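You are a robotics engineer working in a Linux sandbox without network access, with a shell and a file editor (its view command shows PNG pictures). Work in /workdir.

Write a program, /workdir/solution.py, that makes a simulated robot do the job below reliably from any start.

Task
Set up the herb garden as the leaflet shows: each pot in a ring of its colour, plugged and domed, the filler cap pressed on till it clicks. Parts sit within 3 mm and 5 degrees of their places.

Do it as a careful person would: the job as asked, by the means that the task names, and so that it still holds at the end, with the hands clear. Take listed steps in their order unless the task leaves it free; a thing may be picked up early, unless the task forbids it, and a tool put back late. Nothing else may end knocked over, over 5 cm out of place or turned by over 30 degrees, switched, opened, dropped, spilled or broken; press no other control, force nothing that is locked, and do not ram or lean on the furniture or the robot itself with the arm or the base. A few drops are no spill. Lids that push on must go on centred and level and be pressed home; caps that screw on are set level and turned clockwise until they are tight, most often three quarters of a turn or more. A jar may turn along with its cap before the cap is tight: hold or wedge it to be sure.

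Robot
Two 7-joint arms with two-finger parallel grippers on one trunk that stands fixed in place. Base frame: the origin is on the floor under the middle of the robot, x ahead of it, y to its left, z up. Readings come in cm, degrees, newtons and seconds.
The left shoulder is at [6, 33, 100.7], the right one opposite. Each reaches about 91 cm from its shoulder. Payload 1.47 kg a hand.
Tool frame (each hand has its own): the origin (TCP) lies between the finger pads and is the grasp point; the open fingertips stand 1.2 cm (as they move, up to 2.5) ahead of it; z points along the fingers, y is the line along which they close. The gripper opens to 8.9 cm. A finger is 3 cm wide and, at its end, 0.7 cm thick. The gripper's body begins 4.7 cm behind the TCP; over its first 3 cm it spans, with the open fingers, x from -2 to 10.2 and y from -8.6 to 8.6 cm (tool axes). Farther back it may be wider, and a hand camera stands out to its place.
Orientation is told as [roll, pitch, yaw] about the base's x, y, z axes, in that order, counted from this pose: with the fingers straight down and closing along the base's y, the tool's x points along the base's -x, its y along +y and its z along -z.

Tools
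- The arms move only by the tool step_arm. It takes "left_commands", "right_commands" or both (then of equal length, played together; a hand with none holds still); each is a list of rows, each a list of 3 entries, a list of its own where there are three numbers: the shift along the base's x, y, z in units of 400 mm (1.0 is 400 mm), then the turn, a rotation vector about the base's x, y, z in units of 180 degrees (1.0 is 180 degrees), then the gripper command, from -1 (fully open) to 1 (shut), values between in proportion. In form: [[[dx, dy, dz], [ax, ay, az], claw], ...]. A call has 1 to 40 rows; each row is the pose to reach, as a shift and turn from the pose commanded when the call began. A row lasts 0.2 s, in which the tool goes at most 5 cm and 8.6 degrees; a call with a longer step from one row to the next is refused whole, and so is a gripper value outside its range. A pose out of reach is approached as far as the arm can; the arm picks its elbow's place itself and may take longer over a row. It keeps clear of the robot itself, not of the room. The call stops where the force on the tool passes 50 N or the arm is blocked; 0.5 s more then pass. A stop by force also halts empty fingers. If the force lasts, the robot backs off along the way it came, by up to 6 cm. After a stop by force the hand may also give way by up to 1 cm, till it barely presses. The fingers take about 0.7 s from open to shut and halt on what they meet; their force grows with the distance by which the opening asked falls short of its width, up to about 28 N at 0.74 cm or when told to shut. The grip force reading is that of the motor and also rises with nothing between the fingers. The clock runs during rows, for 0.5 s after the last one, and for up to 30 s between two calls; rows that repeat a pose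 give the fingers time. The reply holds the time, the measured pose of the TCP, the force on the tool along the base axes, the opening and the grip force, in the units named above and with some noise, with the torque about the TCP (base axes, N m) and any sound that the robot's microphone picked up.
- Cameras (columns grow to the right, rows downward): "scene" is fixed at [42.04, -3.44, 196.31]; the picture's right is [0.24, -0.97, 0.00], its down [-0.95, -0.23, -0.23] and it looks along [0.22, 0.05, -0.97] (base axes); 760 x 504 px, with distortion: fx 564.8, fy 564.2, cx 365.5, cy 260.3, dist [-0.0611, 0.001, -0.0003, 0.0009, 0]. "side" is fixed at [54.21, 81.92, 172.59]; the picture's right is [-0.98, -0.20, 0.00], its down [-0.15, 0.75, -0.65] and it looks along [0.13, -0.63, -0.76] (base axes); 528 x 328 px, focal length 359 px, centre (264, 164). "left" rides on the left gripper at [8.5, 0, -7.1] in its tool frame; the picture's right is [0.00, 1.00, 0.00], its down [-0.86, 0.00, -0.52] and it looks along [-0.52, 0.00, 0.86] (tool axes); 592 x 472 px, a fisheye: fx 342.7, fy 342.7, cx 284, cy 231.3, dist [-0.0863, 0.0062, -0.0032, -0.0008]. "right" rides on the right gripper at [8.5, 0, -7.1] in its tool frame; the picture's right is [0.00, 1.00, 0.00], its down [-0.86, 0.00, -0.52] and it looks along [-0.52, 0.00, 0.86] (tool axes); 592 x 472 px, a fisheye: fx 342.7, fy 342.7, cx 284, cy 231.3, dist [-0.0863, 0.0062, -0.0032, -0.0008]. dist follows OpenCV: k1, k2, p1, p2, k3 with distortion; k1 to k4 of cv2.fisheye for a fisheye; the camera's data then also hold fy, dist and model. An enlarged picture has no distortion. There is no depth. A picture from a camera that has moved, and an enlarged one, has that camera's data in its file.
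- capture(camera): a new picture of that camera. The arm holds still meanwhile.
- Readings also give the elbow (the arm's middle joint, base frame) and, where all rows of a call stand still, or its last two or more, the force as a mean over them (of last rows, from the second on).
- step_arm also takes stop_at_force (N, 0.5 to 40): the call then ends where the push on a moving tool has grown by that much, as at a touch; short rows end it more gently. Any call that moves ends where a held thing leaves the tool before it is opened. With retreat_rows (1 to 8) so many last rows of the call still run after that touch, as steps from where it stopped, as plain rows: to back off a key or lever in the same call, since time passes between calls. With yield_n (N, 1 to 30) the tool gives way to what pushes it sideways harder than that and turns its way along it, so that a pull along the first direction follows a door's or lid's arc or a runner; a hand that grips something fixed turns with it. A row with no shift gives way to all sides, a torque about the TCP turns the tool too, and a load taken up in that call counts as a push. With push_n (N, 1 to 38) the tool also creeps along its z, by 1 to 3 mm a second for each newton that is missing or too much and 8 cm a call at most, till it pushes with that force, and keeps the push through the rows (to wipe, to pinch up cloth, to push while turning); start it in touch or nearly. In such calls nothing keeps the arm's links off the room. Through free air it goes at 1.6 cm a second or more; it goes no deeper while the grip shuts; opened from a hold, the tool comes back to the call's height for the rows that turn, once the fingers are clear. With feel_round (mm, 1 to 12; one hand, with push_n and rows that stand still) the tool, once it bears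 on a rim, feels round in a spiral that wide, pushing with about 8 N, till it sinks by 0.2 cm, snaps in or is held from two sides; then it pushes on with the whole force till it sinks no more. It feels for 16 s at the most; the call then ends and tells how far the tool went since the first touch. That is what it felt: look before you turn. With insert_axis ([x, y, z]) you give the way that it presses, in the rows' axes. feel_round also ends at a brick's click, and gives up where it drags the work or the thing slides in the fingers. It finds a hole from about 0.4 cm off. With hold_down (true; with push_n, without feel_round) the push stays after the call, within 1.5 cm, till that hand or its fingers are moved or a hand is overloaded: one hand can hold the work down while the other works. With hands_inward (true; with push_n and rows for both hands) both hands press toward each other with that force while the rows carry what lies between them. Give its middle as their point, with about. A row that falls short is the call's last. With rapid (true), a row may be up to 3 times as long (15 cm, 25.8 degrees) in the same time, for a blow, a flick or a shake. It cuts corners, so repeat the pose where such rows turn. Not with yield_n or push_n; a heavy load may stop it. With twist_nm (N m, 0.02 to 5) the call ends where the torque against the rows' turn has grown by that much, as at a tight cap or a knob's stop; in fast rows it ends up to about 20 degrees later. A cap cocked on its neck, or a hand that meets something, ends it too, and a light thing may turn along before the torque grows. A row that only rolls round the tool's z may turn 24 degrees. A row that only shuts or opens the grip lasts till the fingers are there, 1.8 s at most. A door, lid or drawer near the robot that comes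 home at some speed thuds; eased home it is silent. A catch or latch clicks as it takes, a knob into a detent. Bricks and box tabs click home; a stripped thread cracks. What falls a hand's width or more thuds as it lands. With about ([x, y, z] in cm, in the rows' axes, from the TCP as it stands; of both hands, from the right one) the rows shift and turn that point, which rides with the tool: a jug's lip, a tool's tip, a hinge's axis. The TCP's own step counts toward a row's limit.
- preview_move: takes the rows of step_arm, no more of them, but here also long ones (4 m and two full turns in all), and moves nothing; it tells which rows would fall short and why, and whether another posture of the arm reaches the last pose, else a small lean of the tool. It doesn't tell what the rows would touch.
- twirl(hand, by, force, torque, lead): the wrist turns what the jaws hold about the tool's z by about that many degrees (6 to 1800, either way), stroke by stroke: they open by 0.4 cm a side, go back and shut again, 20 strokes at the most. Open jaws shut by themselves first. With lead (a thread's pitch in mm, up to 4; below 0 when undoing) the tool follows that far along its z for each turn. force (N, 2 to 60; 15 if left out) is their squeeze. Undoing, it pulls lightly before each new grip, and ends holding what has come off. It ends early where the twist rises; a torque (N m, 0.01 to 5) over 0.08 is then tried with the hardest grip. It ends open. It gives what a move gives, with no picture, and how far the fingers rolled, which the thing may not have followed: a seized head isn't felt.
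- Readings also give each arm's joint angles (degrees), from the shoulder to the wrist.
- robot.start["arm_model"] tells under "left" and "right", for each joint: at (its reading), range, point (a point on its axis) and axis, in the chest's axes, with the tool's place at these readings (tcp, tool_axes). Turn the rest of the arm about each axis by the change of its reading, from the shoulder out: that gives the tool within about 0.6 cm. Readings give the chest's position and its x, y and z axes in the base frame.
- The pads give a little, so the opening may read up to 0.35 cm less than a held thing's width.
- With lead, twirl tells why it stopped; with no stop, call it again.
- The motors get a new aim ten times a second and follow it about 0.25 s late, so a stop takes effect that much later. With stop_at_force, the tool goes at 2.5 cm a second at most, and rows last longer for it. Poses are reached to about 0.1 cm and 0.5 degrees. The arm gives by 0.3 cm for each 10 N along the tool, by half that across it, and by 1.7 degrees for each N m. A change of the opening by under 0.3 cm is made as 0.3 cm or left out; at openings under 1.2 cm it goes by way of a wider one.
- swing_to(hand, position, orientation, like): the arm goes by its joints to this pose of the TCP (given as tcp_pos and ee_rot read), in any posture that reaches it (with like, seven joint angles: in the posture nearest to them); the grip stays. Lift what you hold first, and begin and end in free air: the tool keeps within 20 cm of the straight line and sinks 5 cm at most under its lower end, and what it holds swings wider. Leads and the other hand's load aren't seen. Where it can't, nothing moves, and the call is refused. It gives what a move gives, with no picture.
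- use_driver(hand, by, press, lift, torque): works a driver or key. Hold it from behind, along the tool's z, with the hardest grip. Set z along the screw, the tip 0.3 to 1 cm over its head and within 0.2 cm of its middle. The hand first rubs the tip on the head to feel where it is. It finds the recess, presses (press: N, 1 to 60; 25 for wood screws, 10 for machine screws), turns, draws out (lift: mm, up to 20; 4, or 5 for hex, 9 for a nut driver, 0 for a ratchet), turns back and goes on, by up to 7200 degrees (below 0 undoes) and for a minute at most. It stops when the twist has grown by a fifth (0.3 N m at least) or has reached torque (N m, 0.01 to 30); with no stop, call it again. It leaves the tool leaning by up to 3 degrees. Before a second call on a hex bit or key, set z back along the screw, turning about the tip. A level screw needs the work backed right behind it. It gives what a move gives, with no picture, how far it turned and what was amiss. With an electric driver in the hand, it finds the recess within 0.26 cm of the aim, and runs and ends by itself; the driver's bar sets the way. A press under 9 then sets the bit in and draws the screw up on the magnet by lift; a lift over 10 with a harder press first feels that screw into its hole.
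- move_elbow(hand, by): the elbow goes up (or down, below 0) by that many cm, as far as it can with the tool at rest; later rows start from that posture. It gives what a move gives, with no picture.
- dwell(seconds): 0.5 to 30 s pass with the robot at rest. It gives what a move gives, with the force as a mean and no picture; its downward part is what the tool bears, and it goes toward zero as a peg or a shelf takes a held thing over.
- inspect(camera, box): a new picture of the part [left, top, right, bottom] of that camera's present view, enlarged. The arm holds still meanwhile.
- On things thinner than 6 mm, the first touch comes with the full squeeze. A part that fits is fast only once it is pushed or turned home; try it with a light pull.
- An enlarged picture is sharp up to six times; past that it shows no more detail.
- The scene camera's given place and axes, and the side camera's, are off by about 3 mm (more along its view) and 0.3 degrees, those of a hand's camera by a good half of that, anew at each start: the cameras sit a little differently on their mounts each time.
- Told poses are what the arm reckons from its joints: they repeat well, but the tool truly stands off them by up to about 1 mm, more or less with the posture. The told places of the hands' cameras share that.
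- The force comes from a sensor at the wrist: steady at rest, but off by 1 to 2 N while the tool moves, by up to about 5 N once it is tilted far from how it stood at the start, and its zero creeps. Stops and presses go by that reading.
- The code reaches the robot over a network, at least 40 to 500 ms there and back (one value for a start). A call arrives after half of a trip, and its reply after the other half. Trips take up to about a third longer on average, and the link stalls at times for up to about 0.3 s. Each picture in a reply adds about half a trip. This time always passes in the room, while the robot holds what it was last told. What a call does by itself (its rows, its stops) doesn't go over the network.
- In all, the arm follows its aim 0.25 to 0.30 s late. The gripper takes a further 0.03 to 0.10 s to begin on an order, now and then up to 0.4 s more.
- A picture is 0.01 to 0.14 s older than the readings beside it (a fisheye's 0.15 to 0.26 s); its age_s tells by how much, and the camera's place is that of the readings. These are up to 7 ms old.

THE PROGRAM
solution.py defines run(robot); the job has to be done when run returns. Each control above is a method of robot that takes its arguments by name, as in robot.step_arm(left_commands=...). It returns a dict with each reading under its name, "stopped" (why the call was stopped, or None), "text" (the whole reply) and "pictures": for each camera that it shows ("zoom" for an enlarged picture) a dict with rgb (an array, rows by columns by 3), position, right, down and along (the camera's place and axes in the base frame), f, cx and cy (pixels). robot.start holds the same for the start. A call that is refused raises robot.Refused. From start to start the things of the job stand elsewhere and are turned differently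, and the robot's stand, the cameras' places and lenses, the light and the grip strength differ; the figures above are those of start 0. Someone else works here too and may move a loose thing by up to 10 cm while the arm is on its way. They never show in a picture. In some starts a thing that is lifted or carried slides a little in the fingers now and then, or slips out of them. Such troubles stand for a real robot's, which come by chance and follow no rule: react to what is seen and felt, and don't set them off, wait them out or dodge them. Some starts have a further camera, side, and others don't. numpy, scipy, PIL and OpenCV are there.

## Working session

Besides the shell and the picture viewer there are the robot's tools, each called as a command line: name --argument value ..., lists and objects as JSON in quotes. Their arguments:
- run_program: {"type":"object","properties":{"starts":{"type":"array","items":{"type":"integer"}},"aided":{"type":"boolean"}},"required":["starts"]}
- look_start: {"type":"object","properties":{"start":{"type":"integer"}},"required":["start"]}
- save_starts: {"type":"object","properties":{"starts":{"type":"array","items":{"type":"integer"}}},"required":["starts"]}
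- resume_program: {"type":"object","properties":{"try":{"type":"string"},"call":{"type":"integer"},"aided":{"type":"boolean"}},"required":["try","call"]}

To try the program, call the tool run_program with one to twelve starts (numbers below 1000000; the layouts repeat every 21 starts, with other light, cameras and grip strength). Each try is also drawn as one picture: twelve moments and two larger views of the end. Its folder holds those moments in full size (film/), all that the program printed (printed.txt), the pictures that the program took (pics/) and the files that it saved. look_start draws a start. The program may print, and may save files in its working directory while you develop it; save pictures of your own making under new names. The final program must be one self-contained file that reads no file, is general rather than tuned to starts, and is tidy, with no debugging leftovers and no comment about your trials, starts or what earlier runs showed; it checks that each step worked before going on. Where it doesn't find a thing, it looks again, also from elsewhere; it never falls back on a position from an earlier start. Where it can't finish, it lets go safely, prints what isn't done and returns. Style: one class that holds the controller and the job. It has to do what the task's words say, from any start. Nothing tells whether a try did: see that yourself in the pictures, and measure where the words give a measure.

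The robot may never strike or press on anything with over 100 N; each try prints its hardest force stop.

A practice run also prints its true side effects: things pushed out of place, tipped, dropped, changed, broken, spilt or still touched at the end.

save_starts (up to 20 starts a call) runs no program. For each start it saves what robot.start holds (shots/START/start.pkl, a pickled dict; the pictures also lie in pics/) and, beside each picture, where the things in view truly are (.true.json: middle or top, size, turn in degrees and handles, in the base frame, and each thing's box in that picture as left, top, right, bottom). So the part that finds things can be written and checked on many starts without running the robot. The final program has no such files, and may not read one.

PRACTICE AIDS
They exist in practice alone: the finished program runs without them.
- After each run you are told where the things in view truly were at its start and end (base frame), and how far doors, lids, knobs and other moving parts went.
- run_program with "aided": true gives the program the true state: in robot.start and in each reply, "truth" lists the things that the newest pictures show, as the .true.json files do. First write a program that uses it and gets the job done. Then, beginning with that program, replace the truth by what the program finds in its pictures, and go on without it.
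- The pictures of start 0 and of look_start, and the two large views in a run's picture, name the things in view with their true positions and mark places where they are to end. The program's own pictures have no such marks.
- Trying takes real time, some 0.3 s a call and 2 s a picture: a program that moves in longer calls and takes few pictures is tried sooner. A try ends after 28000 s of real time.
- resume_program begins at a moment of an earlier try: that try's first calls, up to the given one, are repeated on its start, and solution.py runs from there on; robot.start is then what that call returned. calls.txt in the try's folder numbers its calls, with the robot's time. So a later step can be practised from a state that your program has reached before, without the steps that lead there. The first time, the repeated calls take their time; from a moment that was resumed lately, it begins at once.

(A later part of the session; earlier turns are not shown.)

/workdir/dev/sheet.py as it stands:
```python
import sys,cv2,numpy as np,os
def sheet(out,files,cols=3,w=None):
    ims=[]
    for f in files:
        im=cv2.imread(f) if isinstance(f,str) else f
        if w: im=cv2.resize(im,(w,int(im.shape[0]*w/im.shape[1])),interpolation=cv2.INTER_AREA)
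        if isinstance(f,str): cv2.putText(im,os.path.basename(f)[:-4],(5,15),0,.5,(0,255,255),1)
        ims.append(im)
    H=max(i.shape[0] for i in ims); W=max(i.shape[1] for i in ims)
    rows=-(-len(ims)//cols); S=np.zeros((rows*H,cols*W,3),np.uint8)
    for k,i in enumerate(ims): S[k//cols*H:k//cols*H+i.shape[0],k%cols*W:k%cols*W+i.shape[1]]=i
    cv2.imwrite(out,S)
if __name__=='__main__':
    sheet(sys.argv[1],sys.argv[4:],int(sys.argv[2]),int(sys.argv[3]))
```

```bash
cd /workdir && sed -n 830,1270p dev/sol.py
```

```text
                pic = pic if fallen else dict(pic, earlier=None)
                for sort in lacking:
                    parts = found[sort] + self.spot_parts(pic, centre, half, *sort, fallen)
                    found[sort] = distinct(sorted(parts, key=lambda part: (not part.sure, -part.quality)))
        for sort, need in needs.items():
            self.parts += found[sort][:need]

    def spot_parts(self, pic, centre, half, kind, colour, fallen):
        """What looks like loose parts of one sort in a patch of an overview. Places tried in vain count for less."""
        shape, found = SHAPES[kind], []
        floors = [self.table + TRAY_FLOOR]
        if fallen and apart(centre, self.garden.place) < 30:
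            floors.append(self.garden.place[2])
        stances = [resting(kind, floor, axes) for floor in floors for axes in (LYING if fallen else [LEVEL])]
        taken = [project(pic, middle_of(thing)) for thing in self.seated() + self.parts if thing.kind == kind]
        for frame in search(pic, shape, [colour], centre, half + 1, stances):
            middle = placed(frame, shape.middle)
            pixel, near = project(pic, middle), 2.5 * scale_at(pic, middle)
            fresh = all(apart(pixel, other) > near for other in taken)
            if fresh and len(found) < 14 and (fallen or frame.score > 0.4):
                taken.append(pixel)
                seen = fit([pic], shape, frame, leeway(0.4, 0.05, 8 * fallen))
                doubts = sum(other == kind and apart(middle, place) < 2.5 for other, place in self.doubts)
                quality = frame.score * seen.match * 0.6**doubts
                sure = quality > 0.35 and not fallen
                found.append(Record(kind=kind, colour=colour, place=seen.place, axes=seen.axes, doubts=doubts,
                                    sure=sure, quality=quality * (1 if sure or fallen else 0.4)))
        return [part for part in found if part.quality > 0.06]

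    def on_deck(self, part):
        x, y, _ = placed(inverse(self.garden), middle_of(part)) - SHAPES["deck"].middle
        return bool(abs(x) < 9 and abs(y) < 14)

    def forget(self, part):
        self.parts = [other for other in self.parts if other is not part]

    def measure(self, part, pics):
        """Find out just how a loose part stands or lies."""
        shape, thought, on_deck = SHAPES[part.kind], middle_of(part), self.on_deck(part)
        floor = self.garden.place[2] if on_deck else self.table + TRAY_FLOOR
        seen = self.identify(pics, part, [resting(part.kind, floor, axes) for axes in LYING[:2]], leeway(0.5, 0.7, 6))
        if seen.match < 0.65 or 6 < lean_of(seen) < 174:
            floors = [floor, floor + 1.5, floor - 1.5] if on_deck else [floor]
            upset = self.identify(pics, part, [resting(part.kind, z, axes) for z in floors for axes in LYING],
                                  leeway(0.5, 1.0, 12, 12))
            seen = upset if upset.match > 1.1 * seen.match else seen
        wanted = 0.5 if on_deck or upright(seen) else 0.62
        if part.kind == "dome" and upright(seen):
            wanted = 0.4  # clear plastic shows few of its lines
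        others = [middle_of(thing) for thing in self.seated() if thing.kind == part.kind]
        if seen.match < wanted or any(apart(placed(seen, shape.middle), other) < 1.5 for other in others):
            self.forget(part)
            raise RuntimeError(f"the {part.kind} isn't where it was seen")
        if upright(seen):
            seen = fit(pics, shape, pose(placed(seen, shape.middle) - shape.middle), leeway(0.3, 0.4), 0.2)
        part.place, part.axes = seen.place, seen.axes
        error = (middle_of(part) - thought) * [1, 1, 0]
        if np.linalg.norm(error) < 2 and not on_deck:
            for other in self.parts:
                other.place = other.place + error * (other is not part)

    def uncovered(self, pic):
        """The picture with the opaque parts on the deck and in the hand left out."""
        things = self.seated()
        if self.load:
            things.append(Record(kind=self.load.part.kind, **vars(nested(self.tool(), self.load.hold))))
        return masked(pic, [np.maximum(placed(thing, body), [-np.inf, -np.inf, self.garden.place[2]])
                            for thing in things if thing.kind != "dome" for body in SHAPES[thing.kind].bodies])

    def refit_garden(self, pics):
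        """Follow the small shifts of the light tank."""
        seen = fit([self.uncovered(pic) for pic in pics], SHAPES["garden"], self.garden, leeway(0.3, 0, 0, 0.4), 0.5)
        if seen.match > 0.45:
            self.garden = pose(seen.place, seen.axes)
        elif 0 < seen.match < 0.3:
            raise RuntimeError("the garden isn't where it was")

    def sits(self, seat, pics):
        """Whether some pictures show a part in its seat."""
        frame = self.seat_frame(seat)
        seen = fit(pics, TOPS[seat.kind], frame, leeway(0.3, 0.3))
        return seen.match > 0.55 and apart(seen.place, frame.place) < 0.3 and abs(seen.place[2] - frame.place[2]) < 0.5

    def review(self):
        """Measure the garden anew, and open the seats whose uppermost part doesn't look right."""
        self.garden, pics = self.find_large("garden", [DECK_ON_TANK], self.garden)
        uppermost = [seat for seat in self.seats if not any(other.filled for other in self.stack(seat, 1))]
        for seat in uppermost:
            if seat.filled and not (seat.kind == "cap" and self.clicked or self.sits(seat, pics)):
                self.reopen(seat)

    def reopen(self, seat):
        """Count the part at a seat as loose again."""
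        seat.filled = False
        self.parts.append(Record(kind=seat.kind, colour=seat.colour, doubts=0, **vars(self.seat_frame(seat))))

    # ------------------------------------------------------------ planning

    def seat_frame(self, seat):
        return pose(placed(self.garden, seat.at))

    def seated(self):
        return [Record(kind=seat.kind, **vars(self.seat_frame(seat))) for seat in self.seats if seat.filled]

    def stack(self, seat, way):
        """The seats right above (1) or below (-1) a seat."""
        return [other for other in self.seats if apart(other.at, seat.at) < 1 and way * (other.at[2] - seat.at[2]) > 0]

    def seat_under(self, part):
        """The open seat that a loose part has been left at, if any."""
        return next((seat for seat in self.seats if sort_of(seat) == sort_of(part) and not seat.filled
                     and apart(part.place, self.seat_frame(seat).place) < 1.5), None)

    def posts(self, without=None):
        """All that is known to stand on the table, and the table itself, as upright posts."""
        posts = [[70, 0, 500, self.table + TRAY_FLOOR, 0]]
        posts += [post_of(thing) for thing in self.parts + self.seated() if thing is not without]
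        if self.garden:
            cover = placed(self.garden, lattice([-5.2, 0, 5.2], np.linspace(-8.7, 12.2, 5), [0]))
            posts += [[x, y, 3.4, top, 0] for x, y, top in cover]
        if self.seats:
            x, y, deck = self.garden.place
            posts.append([x, y, 1.05, deck + 2.8, 0])
        return np.array(posts)

    def spin_costs(self, hand, frame, grip, width, without):
        """What it costs to have the tool in a grip on a part in a frame, for each spin round the part's axis."""
        posts = self.posts(without)
        kit = np.vstack([posts[1:, :2], frame.place[:2]] + [spot.place[:2] for spot in self.spots])
        gap = np.linalg.norm(posts[:, :2] - frame.place[:2], axis=1)
        stacked = (gap < 0.9) & (posts[:, 2] < 3) & upright(frame)
        posts = posts[(gap - posts[:, 2] < 14) & ~stacked]
        own, costs = hand_points(width), []
        for spin in SPINS:
            tool = nested(nested(frame, spin), grip)
            cost = strain(hand, tool)
            if cost < np.inf:
                points = placed(tool, own)
                room = clearance(points, posts)
                cost += 4 * max(0, 0.7 - room) + 15 * max(0, -room) if room > -0.4 else np.inf
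                cost += 0.8 * exposure(points, kit, self.table + 6)
                cost += 3 * sum(apart(miss.place, tool.place) < 2.5 and abs(miss.axes[:, 1] @ tool.axes[:, 1]) > 0.8
                                for miss in self.misses)
            costs.append(cost)
        return np.array(costs)

    def plans(self, part, goals):
        """Ways to bring a part into one of some frames (each with its cost), the best first."""
        plans = []
        for hand, (base, width, grip) in product(SHOULDERS, grips_for(part)):
            taking = self.spin_costs(hand, part, grip, width + GRIPS[part.kind].room, part)
            for cost, goal in goals if taking.min() < np.inf else []:
                leaving = self.spin_costs(hand, goal, grip, width + 0.7, part)
                i, j = taking.argmin(), leaving.argmin()
                if part.kind == "deck":
                    i = j = np.argmin(taking + leaving)
                cost += base + taking[i] + leaving[j] + 0.4 * (hand != self.hand)
                if cost < np.inf:
                    plans.append(Record(cost=cost, hand=hand, width=width, grip=nested(SPINS[i], grip),
                                        end=nested(goal, SPINS[j - i])))
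        return sorted(plans, key=lambda plan: plan.cost)

    def stopovers(self, part, seat):
        """Frames in which a part may be left for a better grip: places that parts have been taken from."""
        posts, target, goals = self.posts(part)[1:], self.seat_frame(seat).place, []
        hand = min(SHOULDERS, key=lambda hand: apart(target, SHOULDERS[hand]))
        free = [spot for spot in self.spots if not (upright(part) and apart(spot.place, part.place) < 3)
                and (np.linalg.norm(posts[:, :2] - spot.place[:2], axis=1) - posts[:, 2]).min() > 3.5]

        def cost_of(spot):
            stretch = max(0, apart(spot.place, SHOULDERS[hand]) - 75)
            return 0.03 * apart(spot.place, part.place) + 0.3 * stretch + 2 * (spot.kind != part.kind)

        for spot in sorted(free, key=cost_of)[:3]:
            goals.append((10 + cost_of(spot), pose(spot.place)))
            for side in (-100, 100) if lean_of(part) > 40 else ():
                height, axes = resting(part.kind, spot.place[2], leaning(bearing(hand, spot.place) + side, 90))
                x, y, _ = spot.place - axes @ SHAPES[part.kind].middle
                goals.append((20 + cost_of(spot), pose([x, y, height], axes)))
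        return goals

    def choose(self, part, goals):
        """The best plan that the arm can follow all the way."""
        for plan in self.plans(part, goals)[:12]:
            self.use(plan.hand, part.place)
            taking, leaving = nested(part, plan.grip), nested(plan.end, plan.grip)
            load = Record(part=part, hold=inverse(plan.grip), width=plan.width)
            stops = [self.aim] + self.route(self.aim, taking) + self.route(taking, leaving, load)
            rows = [row(self.aim, between(a, b, share), 1, self.width)
                    for a, b in zip(stops, stops[1:]) for share in (1 / 3, 2 / 3, 1)]
            if "every row is in reach" in self.robot.preview_move(**{self.hand + "_commands": rows})["text"]:
                return plan
        raise RuntimeError(f"there is no way to take the {part.kind} as it lies")

    # ------------------------------------------------------------ handling

    def take(self, part, plan):
        """Come down on a part gently, grip it lightly, and check the opening."""
        data, tool = GRIPS[part.kind], nested(part, plan.grip)
        self.travel(raised(tool, 3 if upright(part) else 5), plan.width + data.room)
        if self.move(tool, step=0.5, guard=4):
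            if self.tool().place[2] > tool.place[2] + (data.slack if upright(part) else 0.8):
                self.misses.append(tool)
                raise RuntimeError(f"the fingers met something on their way to the {part.kind}")
            self.move(raised(self.aim, 0.1))
        self.move(width=plan.width - (0.9 if part.kind == "deck" else 0.45))
        if not -0.35 < self.opening() - plan.width < (0.2 if upright(part) else 0.5):
            self.misses.append(tool)
            self.move(width=plan.width + data.room)
            raise RuntimeError(f"the fingers missed the {part.kind}")
        hold = nested(inverse(self.tool()), part)
        hold.place[1] = inverse(plan.grip).place[1]
        self.clicked &= part.kind != "cap"
        self.load = Record(part=part, hold=hold, width=self.opening(), origin=pose(part.place, part.axes))
        standing = upright(part) and part.place[2] < self.table + 1
        if standing and all(apart(part.place, spot.place) > 2 for spot in self.spots):
            self.spots.append(Record(kind=part.kind, place=part.place))

    def tool_for(self, frame):
        """The tool pose that brings the held part into a frame."""
        return nested(frame, inverse(self.load.hold))

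    def refit_hold(self, pic, freedom, reach):
        """Find out whether the held part has slid in the fingers. Gives how well the picture bears its place out."""
        tool = self.tool()
        seen = fit([pic], SHAPES[self.load.part.kind], nested(tool, self.load.hold), freedom, reach)
        if seen.match > 0.33:
            self.load.hold = nested(inverse(tool), seen)
        return seen.match

    def lower(self, frame):
        """Lower the held part till it bears on something. Gives how far over the frame that was."""
        tool = self.tool_for(frame)
        self.move(raised(tool, -0.8), step=0.4, guard=3.5)
        return self.tool().place[2] - tool.place[2]

    def release(self):
        """Open the fingers a little and draw them straight up."""
        part, frame, width = self.load.part, nested(self.tool(), self.load.hold), self.load.width
        part.place, part.axes, self.load = frame.place, frame.axes, None
        self.move(width=width + 0.85)
        self.move(raised(self.aim, 6), step=2)

    def set_down(self, frame):
        self.travel(self.tool_for(raised(frame, 2)))
        self.lower(frame)
        self.release()

    def let_go(self):
        """After a mishap: put back what is still held, or failing that set it down on what lies below."""
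        if self.load:
            try:
                self.set_down(self.load.origin)
            except (RuntimeError, self.robot.Refused):
                if self.load:
                    self.move(raised(self.aim, self.table - self.aim.place[2]), step=1, guard=4)
                    self.release()

    def attempt(self, count, step, *arguments):
        """Repeat a step till it tells that it is done, at most count times."""
        for _ in range(count):
            try:
                if self.unsure and self.seats:
                    self.review()
                    self.survey()
                self.unsure = False
                if step(*arguments):
                    return True
            except (RuntimeError, self.robot.Refused) as trouble:
                print(f"Looking again: {trouble}.")
                self.unsure = True
                self.let_go()
        return False

    # ------------------------------------------------------------ the job

    def seat_deck(self):
        """Put the deck on the tank, low corner first, since it fits closely. Tells whether it sits there."""
        if self.rails:
            deck, _ = self.find_large("deck", [DECK_ON_RAILS, DECK_ON_TANK])
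            if apart(deck.place, self.garden.place) < 24:
                self.take(deck, self.choose(deck, [(0, self.rails)]))
                self.set_down(self.rails)
        self.garden, _ = self.find_large("tank", [DECK_ON_TANK], self.garden)
        self.table = self.garden.place[2] - DECK_ON_TANK
        deck, _ = self.find_large("deck", [DECK_ON_RAILS])
        self.rails = self.rails or pose(deck.place, deck.axes)
        self.take(deck, self.choose(deck, [(0, self.garden)]))

        def deck_at(inward, height, slant):
            axes = turn(slant * np.array([2.0, -3.2, 0.0]))
            return nested(self.garden, pose(DECK_CORNER + [inward, inward, height] - axes @ DECK_CORNER, axes))

        self.travel(self.tool_for(deck_at(0.35, 2.2, 1)))
        if self.refit_hold(self.look(self.garden.place, 16), leeway(0.5, 0.3, 3, 5), 1.2) < 0.6:
            raise RuntimeError("the deck has turned too far in the fingers")
        self.move(self.tool_for(deck_at(0.35, 1.7, 1)), step=1)
        if self.move(self.tool_for(deck_at(0.35, 0.55, 1)), step=0.4, guard=5):
            raise RuntimeError("the deck met the tank's rim")
        self.move(self.tool_for(deck_at(-0.1, 0.55, 1)), step=0.15)
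        self.move(self.tool_for(deck_at(-0.1, 0.55, 0)), step=0.2)
        if not -0.7 < self.lower(self.garden) < 0.45:
            raise RuntimeError("the deck didn't come to rest in the tank")
        self.release()
        deck, pics = self.find_large("deck", [DECK_ON_TANK], deck)
        proud = placed(deck, surface_of("deck"))[:, 2].max() - self.garden.place[2]
        if proud > 0.65 or apart(deck.place, self.garden.place) > 1:
            raise RuntimeError("the deck doesn't sit in the tank")
        self.garden = pose(deck.place, turn(turn_between(LEVEL, deck.axes) * UP))
        rings = [max(POT_COLOURS, key=lambda colour: colour_share(pics, placed(deck, circle(2.6, 0, at)), colour))
                 for at in RINGS]
        self.seats = [Record(kind=kind, colour=colour if kind == "pot" else SHAPES[kind].colours[0],
                             at=at + SEATS[kind].foot * UP, filled=False, tries=9)
                      for kind in SEATS for at, colour in ([(NECK, None)] if kind == "cap" else zip(RINGS, rings))]
        return True

    def part_for(self, seat):
        """The part to try next: one that has been left at the seat, else the leftmost of the surest."""
        for by_hand in (None, False, True):
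            if by_hand is not None:
                self.survey(by_hand)
            parts = [part for part in self.parts
                     if sort_of(part) == sort_of(seat) and (self.seat_under(part) or seat) is seat]
            if parts and (by_hand or min(part.doubts for part in parts) < 3):
                return min(parts, key=lambda part: (self.seat_under(part) is None, part.doubts, not self.on_deck(part),
                                                    not upright(part), -part.place[1]))
        seat.tries -= 4
        raise RuntimeError(f"no {seat.kind} can be found")

    def fill(self, seat):
        """Bring a part to a seat, or at least to where it can be taken better. Tells whether it sits there."""
        def goals():
            return [(0, self.seat_frame(seat))] * upright(part) + self.stopovers(part, seat)

        part = self.part_for(seat)
        self.doubts.append((part.kind, middle_of(part)))
        rough = self.plans(part, goals()[:2]) if upright(part) else []
        self.use(rough[0].hand if rough else self.nearest_hand(part.place), part.place)
        pics = self.look_twice(part)
        if self.seat_under(part):
            self.refit_garden(pics)
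            seat.filled = self.sits(seat, pics)
        if not seat.filled:
            self.measure(part, pics)
            plan = self.choose(part, goals())
            self.take(part, plan)
            self.doubts.pop()
            if apart(plan.end.place, self.seat_frame(seat).place) > 0.1:
                self.set_down(plan.end)
                return False
            self.insert(seat, plan.end.axes)
            seat.filled = self.sits(seat, [self.look(middle_of(part), 6)])
        if seat.filled:
            self.forget(part)
        return seat.filled

    def insert(self, seat, axes):
        """Lower the held part into its seat, feeling for it where the fit is close, and let go."""
        def frame(height, aside=0):
            return pose(self.seat_frame(seat).place + aside + height * UP, axes)

        data = SEATS[seat.kind]
        self.travel(self.tool_for(frame(data.rim + 1.3)))
        for again, touches in enumerate(data.touches):
            pic = self.look(frame(data.rim + 1.3).place, 10)
            self.refit_garden([pic])
            self.refit_hold(pic, leeway((0.25, 0.03), 0.25, (1, 4), 1, self.tool().axes), 0.4 + 0.3 * again)
            for aside in data.play * PATTERN[:touches]:
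                self.move(self.tool_for(frame(data.rim + 0.6, aside)), step=1)
                height = self.lower(frame(0, aside))
                if -0.7 < height < min(0.55 * data.rim, 0.8):
                    return self.release()
                self.move(self.tool_for(frame(data.rim + (0.6 if touches > 1 else 1.3), aside)), step=1)
        raise RuntimeError(f"the {seat.kind} doesn't go in")

    def press_cap(self):
        """Press the cap home with the shut fingers, harder and harder. Tells whether it has clicked."""
        seat, options = self.seats[-1], []
        if self.clicked or not seat.filled:
            return self.clicked
        frame = self.seat_frame(seat)
        for hand in SHOULDERS:
            for tilt in range(20, 61, 5):
                grip = corner_grip(0, 1.9, tilt, 0)
                costs = self.spin_costs(hand, frame, grip, 0, None)
                tool = nested(nested(frame, SPINS[costs.argmin()]), grip)
                options.append((costs.min() + 0.03 * tilt + 0.5 * (hand != self.hand), hand, tool))
        _, hand, tool = min(options, key=lambda option: option[0])
        self.use(hand, frame.place)
        self.travel(raised(tool, 2), 0)
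        if not self.move(raised(tool, -0.7), step=0.25, guard=3) or self.tool().place[2] > tool.place[2] + 0.45:
            self.reopen(seat)
            raise RuntimeError("the cap isn't on its neck")
        for force in (12, 20, 27, 33, 38):
            self.send([row(tool, tool, 0, 0)] * 8, push_n=force, insert_axis=[0, 0, -1], yield_n=10)
            if self.clicked or self.readings["stopped"]:
                break
        self.send([row(tool, raised(tool, 8), min(i / 8, 1), 0) for i in range(1, 11)])
        self.aim = self.tool()
        return self.clicked

    def fill_seats(self, kinds):
        """Fill the open seats of some kinds of part in their order. Tells whether a review then finds them filled."""
        seats = [seat for seat in self.seats if seat.kind in kinds]
        self.survey()
        for seat in seats:
            while seat.tries > 0 and not seat.filled and all(other.filled for other in self.stack(seat, -1)):
                if not self.attempt(1, self.fill, seat):
                    seat.tries -= 1
        if "cap" in kinds:
            self.attempt(2, self.press_cap)
        self.review()
        return all(seat.filled for seat in seats)

    def clear_view(self):
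        """Park both hands from wherever they begin."""
        for self.hand in SHOULDERS:
            self.aim = self.tool()
            self.park()
        return True

    def withdraw(self):
        """Leave the garden with the hands clear of it."""
        self.park()
        return True

    def run(self):
        """The deck first, then one kind of part after another. Each stage also makes good the earlier ones."""
        if self.attempt(3, self.clear_view) and self.attempt(6, self.seat_deck):
            for stage in range(len(SEATS)):
                self.earlier.clear()
                self.attempt(3, self.fill_seats, list(SEATS)[:stage + 1])
        self.unsure = False
        self.attempt(3, self.withdraw)
        undone = [f"a {seat.kind} isn't in its seat" for seat in self.seats if not seat.filled]
        undone += ["the deck isn't on the tank"] * (not self.seats) + ["the cap hasn't clicked"] * (not self.clicked)
        print("Not done: " + "; ".join(undone) + "." if undone else "The herb garden is set up.")


def run(robot):
    Gardener(robot).run()
```

```bash
cd /workdir && cat dev/harness.py dev/x_drop.py dev/build.py dev/r.sh dev/after.sh; ls runs | tail -30
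```

```text
# ================================================================ harness (development only)
import sys, pickle, time, builtins, traceback
LOGF = open('log.txt', 'w'); LOG = []; TRUTH = [None]; JOB = [None]
def say(*a): builtins.print(*a, file=LOGF, flush=True)
def print(*a): say('>>>', *a); builtins.print(*a)
def r2(v, n=2): return np.round(np.asarray(v, float), n).tolist()
def caller(skip=()):
    f = sys._getframe(2); names = []
    while f and len(names) < 3:
        n = f.f_code.co_name
        if not n.startswith(('<', 'w_')) and n not in skip: names.append(n)
        f = f.f_back
    return '<'.join(names)
LIMIT = [900]; COUNT = [0]
class Enough(BaseException): pass
NAMES = dict(garden='deck', tank='tank', deck='deck', pot='net pot', plug='plug', dome='dome', cap='filler cap')
def true_near(kind, frame, truth):
    T = [t for t in truth or [] if NAMES[kind] in t['name']]
    if not T: return ''
    m = placed(frame, SHAPES[kind].middle)
    t = min(T, key=lambda t: apart(t['centre'], m))
    if apart(t['centre'], m) > 4: return 'true: none near'
    z = frame.place[2] - t['foot_top_z'][0] - {'tank': 5, 'deck': .6, 'garden': .6}.get(kind, 0)
    s = f"err {r2(m[:2] - t['centre'][:2])} dz {z:.2f} truetilt {t.get('tilt')}"
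    if kind in ('tank', 'deck', 'garden'): s += f" dyaw {np.degrees(np.arctan2(frame.axes[1, 0], frame.axes[0, 0])) - t['yaw'] - 90:.1f}"
    return s
HOOK = [lambda robot, name, k: getattr(robot, name)(**k)]
class Proxy:
    def __init__(s, robot): s.r = robot; s.start = robot.start; s.Refused = robot.Refused; TRUTH[0] = robot.start.get('truth')
    def __getattr__(s, name):
        def w_call(**k):
            COUNT[0] += 1
            if COUNT[0] > LIMIT[0]: raise Enough()
            try: r = HOOK[0](s.r, name, k)
            except s.Refused as e: say('REFUSED', name, e); raise
            if r.get('truth'): TRUTH[0] = r['truth']
            j = JOB[0]
            if name in ('step_arm', 'swing_to'):
                h = j.hand; t = tool_of(r, h)
                say(f"  {caller(('move', 'send'))} {h[0]} {r2(t.place)} w {r[h + '_width']} {r[h + '_grip_force']} F {r[h + '_wrist_force']} q {np.round(r[h + '_joint angles']).astype(int).tolist()} t {r['clock']}",
                    ('STOP ' + r['stopped'][:75]) if r['stopped'] else '', ('HEARD ' + r['heard']) if r.get('heard') else '', ('TEXT ' + ' '.join(l for l in r['text'].split('\n') if not l.startswith(('left', 'right', 'chest', 'clock')))) if 'feel_round' in k else '')
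                if j.load and r.get('truth'): say('        held', true_near(j.load.part.kind, nested(t, j.load.hold), r['truth']))
            elif name == 'preview_move':
                if 'every row is in reach' not in r['text']: say('  PREVIEW', r['text'][:400])
            elif name in ('inspect', 'capture'):
                pic = list(r['pictures'].values())[0]; pic['index'] = len(LOG)
                LOG.append(dict(tag=caller(('enlarge', 'look', 'look_from', 'look_twice')), cam=k['camera'], pic=dict(pic, rgb=cv2.imencode('.png', pic['rgb'])[1]), truth=r.get('truth'), hand=j.hand,
                                state={k: v for k, v in j.readings.items() if k not in ('pictures', 'arm_model', 'truth')}, errors=dict(j.camera_errors), fits=[],
                                garden=j.garden and pose(j.garden.place, j.garden.axes), seats=[dict(vars(x)) for x in j.seats],
                                load=j.load and dict(kind=j.load.part.kind, hold=j.load.hold)))
                say('  PIC', len(LOG) - 1, LOG[-1]['tag'], k['camera'])
            return r
        return w_call
_fit = fit
def w_fit(pics, shape, start, freedom, *a, **k):
    r = _fit(pics, shape, start, freedom, *a, **k)
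    kind = next((n for n, s in list(SHAPES.items()) + list(TOPS.items()) if s is shape), None); who = caller()
    if not who.startswith('spot_parts'): LOG[pics[-1]['index']]['fits'].append(dict(kind=kind, top=any(s is shape for s in TOPS.values()), who=who, start=pose(start.place, start.axes), out=r, pics=[p['index'] for p in pics]))
    if not who.startswith(('spot_parts', 'identify')):
        say(f"    fit {who} {kind} m {r.match:.2f} n {r.support:.0f} moved {r2(r.place - start.place)} {r2(turn_between(start.axes, r.axes), 1)}", true_near(kind, r, TRUTH[0]) if kind else '')
    return r
fit = w_fit
def wrap(name, show):
    f = getattr(Gardener, name)
    def w_method(self, *a, **k):
        t = time.process_time(); r = f(self, *a, **k); say(f"== {name} [{time.process_time() - t:.1f}s]", show(self, r, *a)); return r
    setattr(Gardener, name, w_method)
def tilt_az(plan, part):
    o = []
    for f in (part, plan.end):
        t = nested(f, plan.grip); o.append((round(float(np.degrees(np.arctan2(t.axes[0, 1], -t.axes[1, 1])))), round(float(np.degrees(np.arctan2(t.axes[2, 0], -t.axes[2, 2]))))))
    return o
wrap('identify', lambda s, r, pics, thing, st, fr: f"{thing.kind} m {r.match:.2f} n {r.support:.0f} " + (f"{r2(r.place)} lean {lean_of(r):.1f} " + true_near(thing.kind, r, TRUTH[0]) if r.match else ''))
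wrap('survey', lambda s, r, *a: ' '.join(f"\n      {p.colour} {p.kind} {r2(middle_of(p), 1)} lean {lean_of(p):.0f} q {getattr(p, 'quality', 0):.2f}{'' if getattr(p, 'sure', 0) else '?'}" for p in s.parts))
wrap('choose', lambda s, r, part, goals: f"{part.kind} {r.hand} cost {r.cost:.2f} az/tilt {tilt_az(r, part)} to {r2(r.end.place, 1)} lean {lean_of(r.end):.0f}")
wrap('lower', lambda s, r, *a: f"dz {r:.2f}")
wrap('sits', lambda s, r, seat, *a: f"{seat.kind} {r}")
wrap('fill', lambda s, r, seat: f"{seat.colour} {seat.kind} {r}\n")
#EXTRA
def run(robot):
    JOB[0] = Gardener(Proxy(robot))
    try: JOB[0].run()
    except Enough: print('CALL LIMIT')
    except BaseException: say(traceback.format_exc()); raise
    finally:
        import resource; say('MAXRSS', resource.getrusage(resource.RUSAGE_SELF).ru_maxrss // 1024, 'cpu', time.process_time())
        pickle.dump(dict(log=LOG), open('log.pkl', 'wb'))
LIMIT[0] = 1500
DROPS = {}; SEEN = {}
def plan_drops(robot):
    rng = np.random.default_rng(int(robot.start['pictures']['scene']['rgb'].sum()) % 99991)
    for kind, n, p in (('deck', 1, .3), ('pot', 6, 1), ('plug', 6, 1), ('dome', 6, 1), ('cap', 1, .7)):
        if rng.random() < p: DROPS[kind] = (int(rng.integers(n)), rng.random())
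    DROPS[None] = None; say('DROPS', DROPS)
def w_hook(robot, name, k):
    if not DROPS: plan_drops(robot)
    j = JOB[0]
    if name == 'step_arm' and j.load and j.load.part.kind in DROPS and sys._getframe(4).f_code.co_name == 'travel':
        kind = j.load.part.kind; key = j.hand + '_commands'; rows = k[key]
        if np.hypot(*rows[-1][0][:2]) > 0.1:
            SEEN[kind] = SEEN.get(kind, -1) + 1
            if SEEN[kind] == DROPS[kind][0]:
                n = int(DROPS[kind][1] * (len(rows) - 1)); claw = rows[0][2]
                new = rows[:n] + [[r[0], r[1], claw - 0.35] for r in rows[n:n + 2]]
                robot.step_arm(**{key: new})
                r = dict(robot.step_arm(**{key: [[[0, 0, 0], [0, 0, 0], claw]] * 3}))
                r['stopped'] = 'the held thing left the tool'; print('TEST DROP', kind, r2(r[j.hand + '_tcp_pos'], 0))
                return r
    return getattr(robot, name)(**k)
HOOK[0] = w_hook
import sys
s=open('/workdir/dev/sol.py').read()
if len(sys.argv)>1:
    h=open('/workdir/dev/harness.py').read()
    for e in sys.argv[2:]: h=h.replace('#EXTRA',open('/workdir/dev/'+e).read()+'\n#EXTRA')
    s+=h
compile(s,'solution.py','exec'); open('/workdir/solution.py','w').write(s)
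#!/bin/bash
# summary of runs: r.sh 015
for d in /workdir/runs/$1_start*; do echo "--- $(basename $d) calls $(wc -l < $d/calls.txt)"; f=$d/log.txt
grep -n -E '^>>>|Traceback|Error|HEARD|REFUSED|sits.*False' $f | sed -E 's/ q \[[^]]*\]//; s/ +/ /g' | cut -c1-170
echo "lower: $(grep 'lower \[' $f | awk '{printf "%s ", $5}')"
done
#!/bin/bash
# after.sh RUN 'pattern' N : compact log after a pattern
awk -v p="$2" '$0~p{f=1} f' /workdir/runs/$1/log.txt | grep -v -E 'overviews<|whole_scene|held|sits|look_from<|swing<|travel<|find_large<|garden m' | sed -E 's/ q \[[^]]*\]//; s/ +/ /g' | cut -c1-150 | head -${3:-60}
016_start11
016_start12
016_start15
016_start3
016_start4
016_start9
017_start0
017_start1
017_start12
017_start3
017_start4
017_start9
018_start200
018_start201
018_start202
018_start203
018_start204
018_start205
019_start206
019_start207
019_start208
019_start210
019_start211
019_start212
020_start213
020_start214
020_start215
020_start216
020_start217
020_start218
```

```bash
cd /workdir && python3 dev/build.py && cp dev/sol.py dev/sol_v4.py && grep -c harness solution.py; dev/after.sh 020_start215 'TEST DROP cap' 120
```

```text
0
>>> TEST DROP cap [67.0, -18.0, 91.0]
>>> Looking again: the cap slipped out of the fingers.
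== survey [5.5s] 
 blue cap [69.7, -23.4, 78.4] lean 72 q 0.64?
 PIC 339 fill<attempt<fill_seats right
 PIC 340 fill<attempt<fill_seats right
== identify [0.0s] cap m 0.36 n 57 [69.55, -23.58, 76.37] lean 6.3 
== identify [0.2s] cap m 0.93 n 105 [68.22, -23.95, 77.98] lean 89.0 
== choose [1.0s] cap right cost 23.40 az/tilt [(12, 21), (64, 20)] to [66.5, -12.3, 78.1] lean 90
 take<fill<attempt r [69.8, -23.82, 80.12] w 3.76 0.0 F [-0.3, -0.1, 0.4] t 1403.7 
 take<fill<attempt r [69.8, -23.82, 80.13] w 3.04 19.3 F [-0.3, -0.1, 0.4] t 1405.2 
 lower<set_down<fill r [67.22, -10.94, 80.14] w 3.0 18.2 F [-0.5, -0.4, 0.8] t 1410.8 STOP stopped in row 7 (right hand): the force on the tool change
== lower [0.0s] dz -0.10
 release<set_down<fill r [67.22, -10.94, 80.14] w 3.95 0.1 F [-0.4, -0.3, 0.5] t 1412.0 
 release<set_down<fill r [67.17, -10.91, 86.2] w 3.95 0.1 F [-0.4, 0.0, 0.7] t 1413.9 
== fill [1.4s] blue cap False

 PIC 341 fill<attempt<fill_seats right
 PIC 342 fill<attempt<fill_seats right
== identify [0.0s] cap m 0.27 n 43 [66.9, -11.72, 76.46] lean 3.9 
== identify [0.2s] cap m 0.92 n 103 [66.49, -12.26, 77.98] lean 86.3 
== choose [2.3s] cap right cost 20.68 az/tilt [(63, -16), (20, 70)] to [66.9, -11.5, 76.6] lean 0
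 take<fill<attempt r [67.5, -9.53, 79.61] w 3.69 0.0 F [-0.5, 0.2, 0.5] t 1433.1 
 take<fill<attempt r [67.5, -9.53, 79.62] w 2.89 18.3 F [-0.4, 0.2, 0.6] t 1434.6 
 lower<set_down<fill r [65.44, -11.93, 79.68] w 2.89 18.6 F [-0.1, -0.9, 0.7] t 1443.7 STOP stopped in row 7 (right hand): the force on the tool chang
== lower [0.0s] dz 0.10
 release<set_down<fill r [65.44, -11.92, 79.68] w 3.8 0.1 F [0.0, -0.8, 0.4] t 1445.0 
 release<set_down<fill r [65.43, -11.95, 85.71] w 3.8 0.0 F [-0.1, -0.7, 0.3] t 1446.7 
== fill [2.6s] blue cap False

 PIC 343 fill<attempt<fill_seats right
 PIC 344 fill<attempt<fill_seats right
== identify [0.0s] cap m 0.97 n 248 [66.84, -11.34, 78.33] lean 179.2 
== choose [1.3s] cap right cost 27.67 az/tilt [(-10, 70), (43, -20)] to [59.8, -6.1, 78.1] lean 90
 take<fill<attempt r [65.41, -11.1, 79.53] w 3.76 0.0 F [0.0, -0.3, 0.4] t 1464.6 
 take<fill<attempt r [65.41, -11.11, 79.53] w 3.08 18.4 F [-0.1, -0.3, 0.3] t 1466.1 
 lower<set_down<fill r [60.7, -5.24, 79.44] w 3.08 19.1 F [-0.3, 0.9, 0.8] t 1476.0 STOP stopped in row 8 (right hand): the force on the tool changed 
== lower [0.0s] dz -0.11
 release<set_down<fill r [60.71, -5.26, 79.43] w 3.95 0.1 F [0.1, -0.2, 0.6] t 1477.3 
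 release<set_down<fill r [60.68, -5.23, 85.42] w 3.99 0.1 F [-0.4, 0.8, 0.3] t 1479.0 
== fill [1.9s] blue cap False

 PIC 345 fill<attempt<fill_seats right
 PIC 346 fill<attempt<fill_seats right
== identify [0.1s] cap m 0.32 n 52 [58.92, -6.2, 76.49] lean 2.4 
== identify [0.2s] cap m 0.91 n 102 [59.44, -5.79, 78.03] lean 94.3 
== choose [2.9s] cap left cost 21.62 az/tilt [(-138, -24), (-40, 70)] to [59.1, -6.7, 76.6] lean 0
 take<fill<attempt l [57.2, -7.81, 80.09] w 3.8 0.1 F [0.8, 0.4, 1.6] t 1507.4 STOP stopped in row 12 (left hand): the force on the tool changed by as
>>> Looking again: the fingers met something on their way to the cap.
== survey [6.0s] 
 blue cap [58.3, -5.5, 82.7] lean 90 q 0.37?
 PIC 373 fill<attempt<fill_seats right
 PIC 374 fill<attempt<fill_seats right
== identify [0.0s] cap m 0.29 n 46 [58.93, -6.42, 76.78] lean 1.1 
== identify [0.2s] cap m 0.90 n 101 [58.16, -7.08, 78.07] lean 84.9 
== choose [2.3s] cap right cost 16.36 az/tilt [(42, -15), (0, 70)] to [59.1, -6.7, 76.6] lean 0
 take<fill<attempt r [60.3, -5.26, 79.81] w 3.69 0.0 F [-0.5, 0.0, 3.0] t 1552.9 
 take<fill<attempt r [60.27, -5.24, 79.78] w 3.08 16.4 F [-0.2, 0.6, 0.4] t 1554.7 
 lower<set_down<fill r [57.66, -6.68, 79.43] w 3.08 15.9 F [0.0, -0.2, 0.2] t 1564.5 STOP stopped in row 7 (right hand): the force on the tool changed
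== lower [0.0s] dz -0.07
 release<set_down<fill r [57.66, -6.69, 79.43] w 3.91 0.0 F [0.0, -0.4, -0.2] t 1565.8 
 release<set_down<fill r [57.68, -6.73, 85.43] w 3.91 0.0 F [0.2, -0.3, -0.4] t 1567.5 
== fill [2.6s] blue cap False

 PIC 375 fill<attempt<fill_seats right
 PIC 376 fill<attempt<fill_seats right
== identify [0.0s] cap m 0.97 n 249 [59.34, -6.7, 78.4] lean 179.1 
== choose [1.2s] cap right cost 26.94 az/tilt [(-40, 69), (43, -20)] to [59.8, -6.1, 78.1] lean 90
 take<fill<attempt r [58.26, -5.83, 79.61] w 3.72 0.0 F [0.0, 0.2, 0.1] t 1596.8 
 take<fill<attempt r [58.26, -5.83, 79.6] w 3.04 18.3 F [0.0, 0.3, 0.1] t 1598.3 
 lower<set_down<fill r [60.65, -5.23, 79.35] w 3.04 18.6 F [-0.1, 0.6, 0.3] t 1608.9 STOP stopped in row 8 (right hand): the force on the tool changed
== lower [0.0s] dz -0.14
 release<set_down<fill r [60.65, -5.23, 79.36] w 3.84 0.1 F [0.0, 0.8, 0.5] t 1610.2 
 release<set_down<fill r [60.63, -5.28, 85.41] w 3.84 0.2 F [0.1, 1.0, 0.1] t 1611.9 
== fill [1.9s] blue cap False

 PIC 377 fill<attempt<fill_seats right
 PIC 378 fill<attempt<fill_seats right
== identify [0.0s] cap m 0.36 n 57 [58.99, -6.5, 76.86] lean 1.2 
== identify [0.2s] cap m 0.88 n 98 [58.24, -7.21, 78.0] lean 87.3 
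== choose [2.6s] cap right cost 17.22 az/tilt [(44, -17), (0, 70)] to [59.1, -6.7, 76.6] lean 0
 take<fill<attempt r [60.37, -5.34, 79.59] w 3.72 0.2 F [-0.3, 0.4, 1.2] t 1639.0 
 take<fill<attempt r [60.35, -5.32, 79.59] w 3.0 18.0 F [-0.5, 1.0, 0.8] t 1640.5 
 lower<set_down<fill r [57.73, -6.69, 79.43] w 3.0 18.8 F [0.3, 0.1, -0.3] t 1649.7 STOP stopped in row 7 (right hand): the force on the tool changed 
== lower [0.0s] dz -0.03
 release<set_down<fill r [57.64, -6.67, 79.44] w 3.8 0.0 F [0.4, 0.0, -0.1] t 1651.0 
 release<set_down<fill r [57.64, -6.7, 85.43] w 3.8 0.0 F [0.0, 0.3, -0.3] t 1652.7 
== fill [2.9s] blue cap False

 PIC 379 fill<attempt<fill_seats right
 PIC 380 fill<attempt<fill_seats right
== identify [0.0s] cap m 0.96 n 247 [59.32, -6.69, 78.41] lean 179.5 
== choose [1.2s] cap right cost 27.12 az/tilt [(0, 70), (43, -20)] to [59.8, -6.1, 78.1] lean 90
 take<fill<attempt r [57.87, -6.76, 79.57] w 3.72 0.1 F [0.2, 0.4, -0.2] t 1678.8 
 take<fill<attempt r [57.91, -6.64, 79.59] w 2.96 18.6 F [0.2, -0.1, -0.2] t 1680.3 
 lower<set_down<fill r [60.6, -5.29, 79.35] w 2.93 17.6 F [-0.1, 1.0, 2.4] t 1690.4 STOP stopped in row 8 (right hand): the force on the tool changed 
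== lower [0.0s] dz -0.15
 release<set_down<fill r [60.6, -5.28, 79.35] w 3.84 0.1 F [-0.2, 1.0, 0.4] t 1691.7 
 release<set_down<fill r [60.6, -5.23, 85.46] w 3.84 0.0 F [-0.1, 1.1, 0.2] t 1693.4 
== fill [2.0s] blue cap False

== survey [0.0s] 
== survey [0.0s] 
>>> Not done: a cap isn't in its seat; the cap hasn't clicked.
MAXRSS 415 cpu 228.354413372
```

```bash
cd /workdir && dev/after.sh 020_start214 'TEST DROP dome' 200 | grep -E '>>>|choose|== fill|identify|STOP|survey|dome'
```

```text
>>> TEST DROP dome [85.0, 8.0, 91.0]
>>> Looking again: the dome slipped out of the fingers.
== survey [40.8s] 
 pale dome [73.2, -34.4, 78.7] lean 0 q 0.62 
 pale dome [80.6, 5.1, 84.4] lean 43 q 0.34? 
== identify [0.1s] dome m 0.30 n 67 [81.36, 3.8, 85.7] lean 174.2 true: none near
== identify [0.8s] dome m 0.46 n 80 [81.77, 6.4, 83.28] lean 93.7 true: none near
>>> Looking again: the dome isn't where it was seen.
== survey [35.1s] 
 pale dome [73.2, -34.4, 78.7] lean 0 q 0.62 
 pale dome [82.4, 6.3, 79.9] lean 46 q 0.16? 
== identify [0.1s] dome m 0.72 n 161 [73.44, -34.62, 76.42] lean 0.2 true: none near
 fit measure<fill<attempt dome m 0.71 n 158 moved [-0.01, 0.01, -0.0] [0.0, 0.0, 0.0] true: none near
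== choose [0.3s] dome right cost 2.84 az/tilt [(0, 55), (30, 55)] to [85.2, 7.5, 81.3] lean 0
 fit refit_hold<insert<fill dome m 0.47 n 46 moved [-0.07, -0.06, -0.03] [-1.1, 0.8, 0.0] true: none near
 lower<insert<fill r [84.34, 7.0, 85.14] w 4.95 8.5 F [1.4, -1.1, 1.1] t 977.2 STOP stopped in row 8 (right hand): the force on the tool changed by as
== fill [0.8s] pale dome True
== identify [0.1s] dome m 0.76 n 171 [85.08, 7.52, 81.36] lean 0.2 true: none near
>>> Looking again: the dome isn't where it was seen.
== survey [37.4s] 
 pale dome [80.3, 4.7, 84.3] lean 49 q 0.17? 
== identify [0.1s] dome m 0.58 n 130 [81.18, 4.47, 85.73] lean 171.8 true: none near
== identify [0.7s] dome m 0.44 n 77 [77.0, 0.27, 83.95] lean 92.9 true: none near
== choose [1.7s] dome left cost 21.97 az/tilt [(-10, 65), (44, -20)] to [65.5, -6.8, 79.0] lean 90
 lower<set_down<fill l [65.35, -6.7, 80.26] w 4.92 6.9 F [0.6, 0.2, 0.8] t 1078.6 STOP stopped in row 7 (left hand): the force on the tool changed by 
== fill [2.6s] pale dome False
== identify [0.1s] dome m 0.57 n 128 [63.44, -12.55, 81.06] lean 175.7 true: none near
== identify [0.4s] dome m 0.31 n 54 [63.66, -4.63, 78.18] lean 94.1 true: none near
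>>> Looking again: the dome isn't where it was seen.
== survey [37.9s] 
 pale dome [63.0, -12.4, 78.8] lean 179 q 0.62? 
== identify [0.1s] dome m 0.81 n 180 [63.21, -12.56, 81.18] lean 179.5 true: none near
== choose [1.6s] dome right cost 20.92 az/tilt [(20, 70), (39, -20)] to [65.7, -15.9, 78.9] lean 90
 lower<set_down<fill r [64.96, -16.59, 80.69] w 4.95 9.1 F [0.7, -0.1, 0.0] t 1171.6 STOP stopped in row 7 (right hand): the force on the tool changed
== fill [1.8s] pale dome False
== identify [0.1s] dome m 0.13 n 29 [63.54, -17.05, 76.41] lean 3.3 true: none near
== identify [0.3s] dome m 0.70 n 123 [65.27, -15.71, 78.96] lean 90.7 true: none near
== choose [2.3s] dome right cost 11.12 az/tilt [(38, 61), (90, -30)] to [63.9, -8.4, 76.4] lean 0
>>> Looking again: the right hand didn't get where it was sent.
 lower<set_down<let_go r [62.17, -18.21, 79.74] w 4.85 6.7 F [1.2, -1.6, 1.3] t 1203.9 STOP stopped in row 7 (right hand): the force on the tool chang
== survey [35.7s] 
 pale dome [63.4, -16.9, 79.1] lean 95 q 0.16? 
== identify [0.1s] dome m 0.12 n 26 [63.46, -17.09, 76.74] lean 3.0 true: none near
== identify [0.4s] dome m 0.72 n 127 [65.29, -15.62, 78.88] lean 90.5 true: none near
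== choose [2.8s] dome right cost 11.12 az/tilt [(39, 60), (90, -30)] to [63.9, -8.4, 76.4] lean 0
>>> Looking again: the right hand didn't get where it was sent.
 lower<set_down<let_go r [62.18, -18.11, 79.72] w 4.85 6.6 F [1.6, -1.6, 1.6] t 1298.4 STOP stopped in row 7 (right hand): the force on the tool chang
== survey [37.0s] 
 pale dome [63.3, -16.8, 79.1] lean 95 q 0.18? 
== identify [0.1s] dome m 0.11 n 25 [63.49, -17.02, 76.75] lean 2.6 true: none near
== identify [0.4s] dome m 0.70 n 124 [65.26, -15.54, 78.97] lean 90.6 true: none near
== choose [2.9s] dome right cost 11.12 az/tilt [(39, 61), (90, -30)] to [63.9, -8.4, 76.4] lean 0
>>> Looking again: the right hand didn't get where it was sent.
 lower<set_down<let_go r [62.2, -18.03, 79.81] w 4.85 6.3 F [1.8, -1.8, 1.7] t 1394.4 STOP stopped in row 7 (right hand): the force on the tool change
== survey [32.7s] 
 pale dome [63.4, -16.9, 79.1] lean 91 q 0.18? 
== identify [0.1s] dome m 0.11 n 25 [63.46, -16.92, 76.82] lean 2.8 true: none near
== identify [0.4s] dome m 0.71 n 126 [65.29, -15.47, 78.97] lean 90.6 true: none near
== choose [2.6s] dome right cost 11.12 az/tilt [(39, 61), (90, -30)] to [63.9, -8.4, 76.4] lean 0
>>> Looking again: the right hand didn't get where it was sent.
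 lower<set_down<let_go r [62.23, -18.01, 79.79] w 4.85 6.7 F [1.9, -2.1, 0.8] t 1487.8 STOP stopped in row 8 (right hand): the force on the tool chang
== survey [31.9s] 
 pale dome [66.6, -13.4, 79.5] lean 78 q 0.16? 
== identify [0.1s] dome m 0.14 n 32 [63.51, -16.88, 76.42] lean 4.0 true: none near
== identify [0.3s] dome m 0.64 n 128 [65.29, -15.44, 78.86] lean 90.4 true: none near
== choose [2.3s] dome right cost 11.12 az/tilt [(39, 60), (90, -30)] to [63.9, -8.4, 76.4] lean 0
 lower<set_down<fill r [63.97, -7.48, 80.39] w 4.85 6.3 F [1.5, -1.4, 0.4] t 1576.8 STOP stopped in row 7 (right hand): the force on the tool changed 
== fill [2.7s] pale dome False
== survey [1.1s] 
== survey [1.1s] 
== survey [1.2s] 
== identify [0.0s] cap m 0.99 n 159 [66.15, -37.75, 76.37] lean 0.3 
== choose [0.4s] cap right cost 2.09 az/tilt [(-10, 30), (60, 30)] to [77.3, 2.2, 81.1] lean 0
 lower<insert<fill r [76.95, 1.9, 84.27] w 3.0 16.5 F [2.6, -1.3, 1.9] t 1666.1 STOP stopped in row 6 (right hand): the force on the tool changed by a
== fill [0.8s] blue cap True
 press_cap<attempt<fill_seats r [77.27, 2.24, 85.88] w 0.0 21.9 F [3.0, -1.6, 1.2] t 1676.4 STOP stopped in row 10 (right hand): the force on the tool
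== survey [0.0s] 
== survey [0.0s] 
>>> Not done: a dome isn't in its seat.
```

```bash
cd /workdir && cat dev/u.py | head -40; python3 dev/u.py 020_start215 3 420 339 340 345 346 377 378
```

```text
import sys,pickle,glob,json,time; sys.path.insert(0,'/workdir/dev')
from sol import *
from sheet import sheet
def load(run):
    L=pickle.load(open(f'/workdir/runs/{run}/log.pkl','rb'))['log']
    G={}
    for e in L:
        if e['cam'] not in G:
            im=cv2.imdecode(e['pic']['rgb'],1); G[e['cam']]=colour_gains(im,.015) if e['cam']=='scene' else colour_gains(im[-len(im)//14:],1.)
        e['gains']=G[e['cam']]
    return L
def pic_of(e):
    """the picture as Gardener.look gives it"""
    p=dict(e['pic']); 
    if p['rgb'].ndim<3: p['rgb']=cv2.imdecode(p['rgb'],1)
    p=prepared(p,e['gains'])
    if e['cam']=='scene': return p
    g=Gardener.__new__(Gardener); g.hand=e['cam']; g.readings=e['state']; g.camera_errors=e['errors']; g.enlarge=lambda *a:p; g.robot=Record(dwell=lambda **k:e['state'])
    return g.look(None,None)
def draw(pic,shape=None,frame=None,im=None,k=1,col=(0,0,255),gain=1.4):
    if im is None:
        im=np.clip(pic['rgb'][...,::-1]*gain,0,255).astype(np.uint8); im[pic['clear']<.5]=im[pic['clear']<.5]//2+np.uint8([60,0,0])
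        im=cv2.resize(im,None,fx=k,fy=k,interpolation=cv2.INTER_CUBIC)
    if shape is not None:
        own,n,_=contour(pic,shape,frame)
        for u,v in (project(pic,placed(frame,own))+.5)*k-.5: cv2.circle(im,(int(u*8),int(v*8)),8,col,-1,cv2.LINE_AA,3)
    return im
def foot(t): return np.array([*t['centre'][:2],t['foot_top_z'][0]])
def view(L,i,k=1,gain=1.4):
    e=L[i]; pic=pic_of(e); im=draw(pic,k=k,gain=gain)
    F=[f for x in L[i:i+2] for f in x['fits'] if i in f['pics'] and f['kind']]
    I=[f for f in F if f['who'].startswith('identify')]; F=[f for f in F if not f['who'].startswith(('identify','spot'))]
    if I: F.append(max(I,key=lambda f:f['out'].match*f['out'].support))
    for f in F: draw(pic,(TOPS if f.get('top') else SHAPES)[f['kind']],f['out'],im,k)
    cv2.putText(im,f"{i} {e['tag'].split('<')[0]} "+' '.join(f"{f['out'].match:.2f}" for f in F),(5,22),0,.7,(0,255,255),2); return im
if __name__=='__main__':
    L=load(sys.argv[1]); sheet('/workdir/v/a.png',[view(L,int(i)) for i in sys.argv[4:]],int(sys.argv[2]),int(sys.argv[3]))
```

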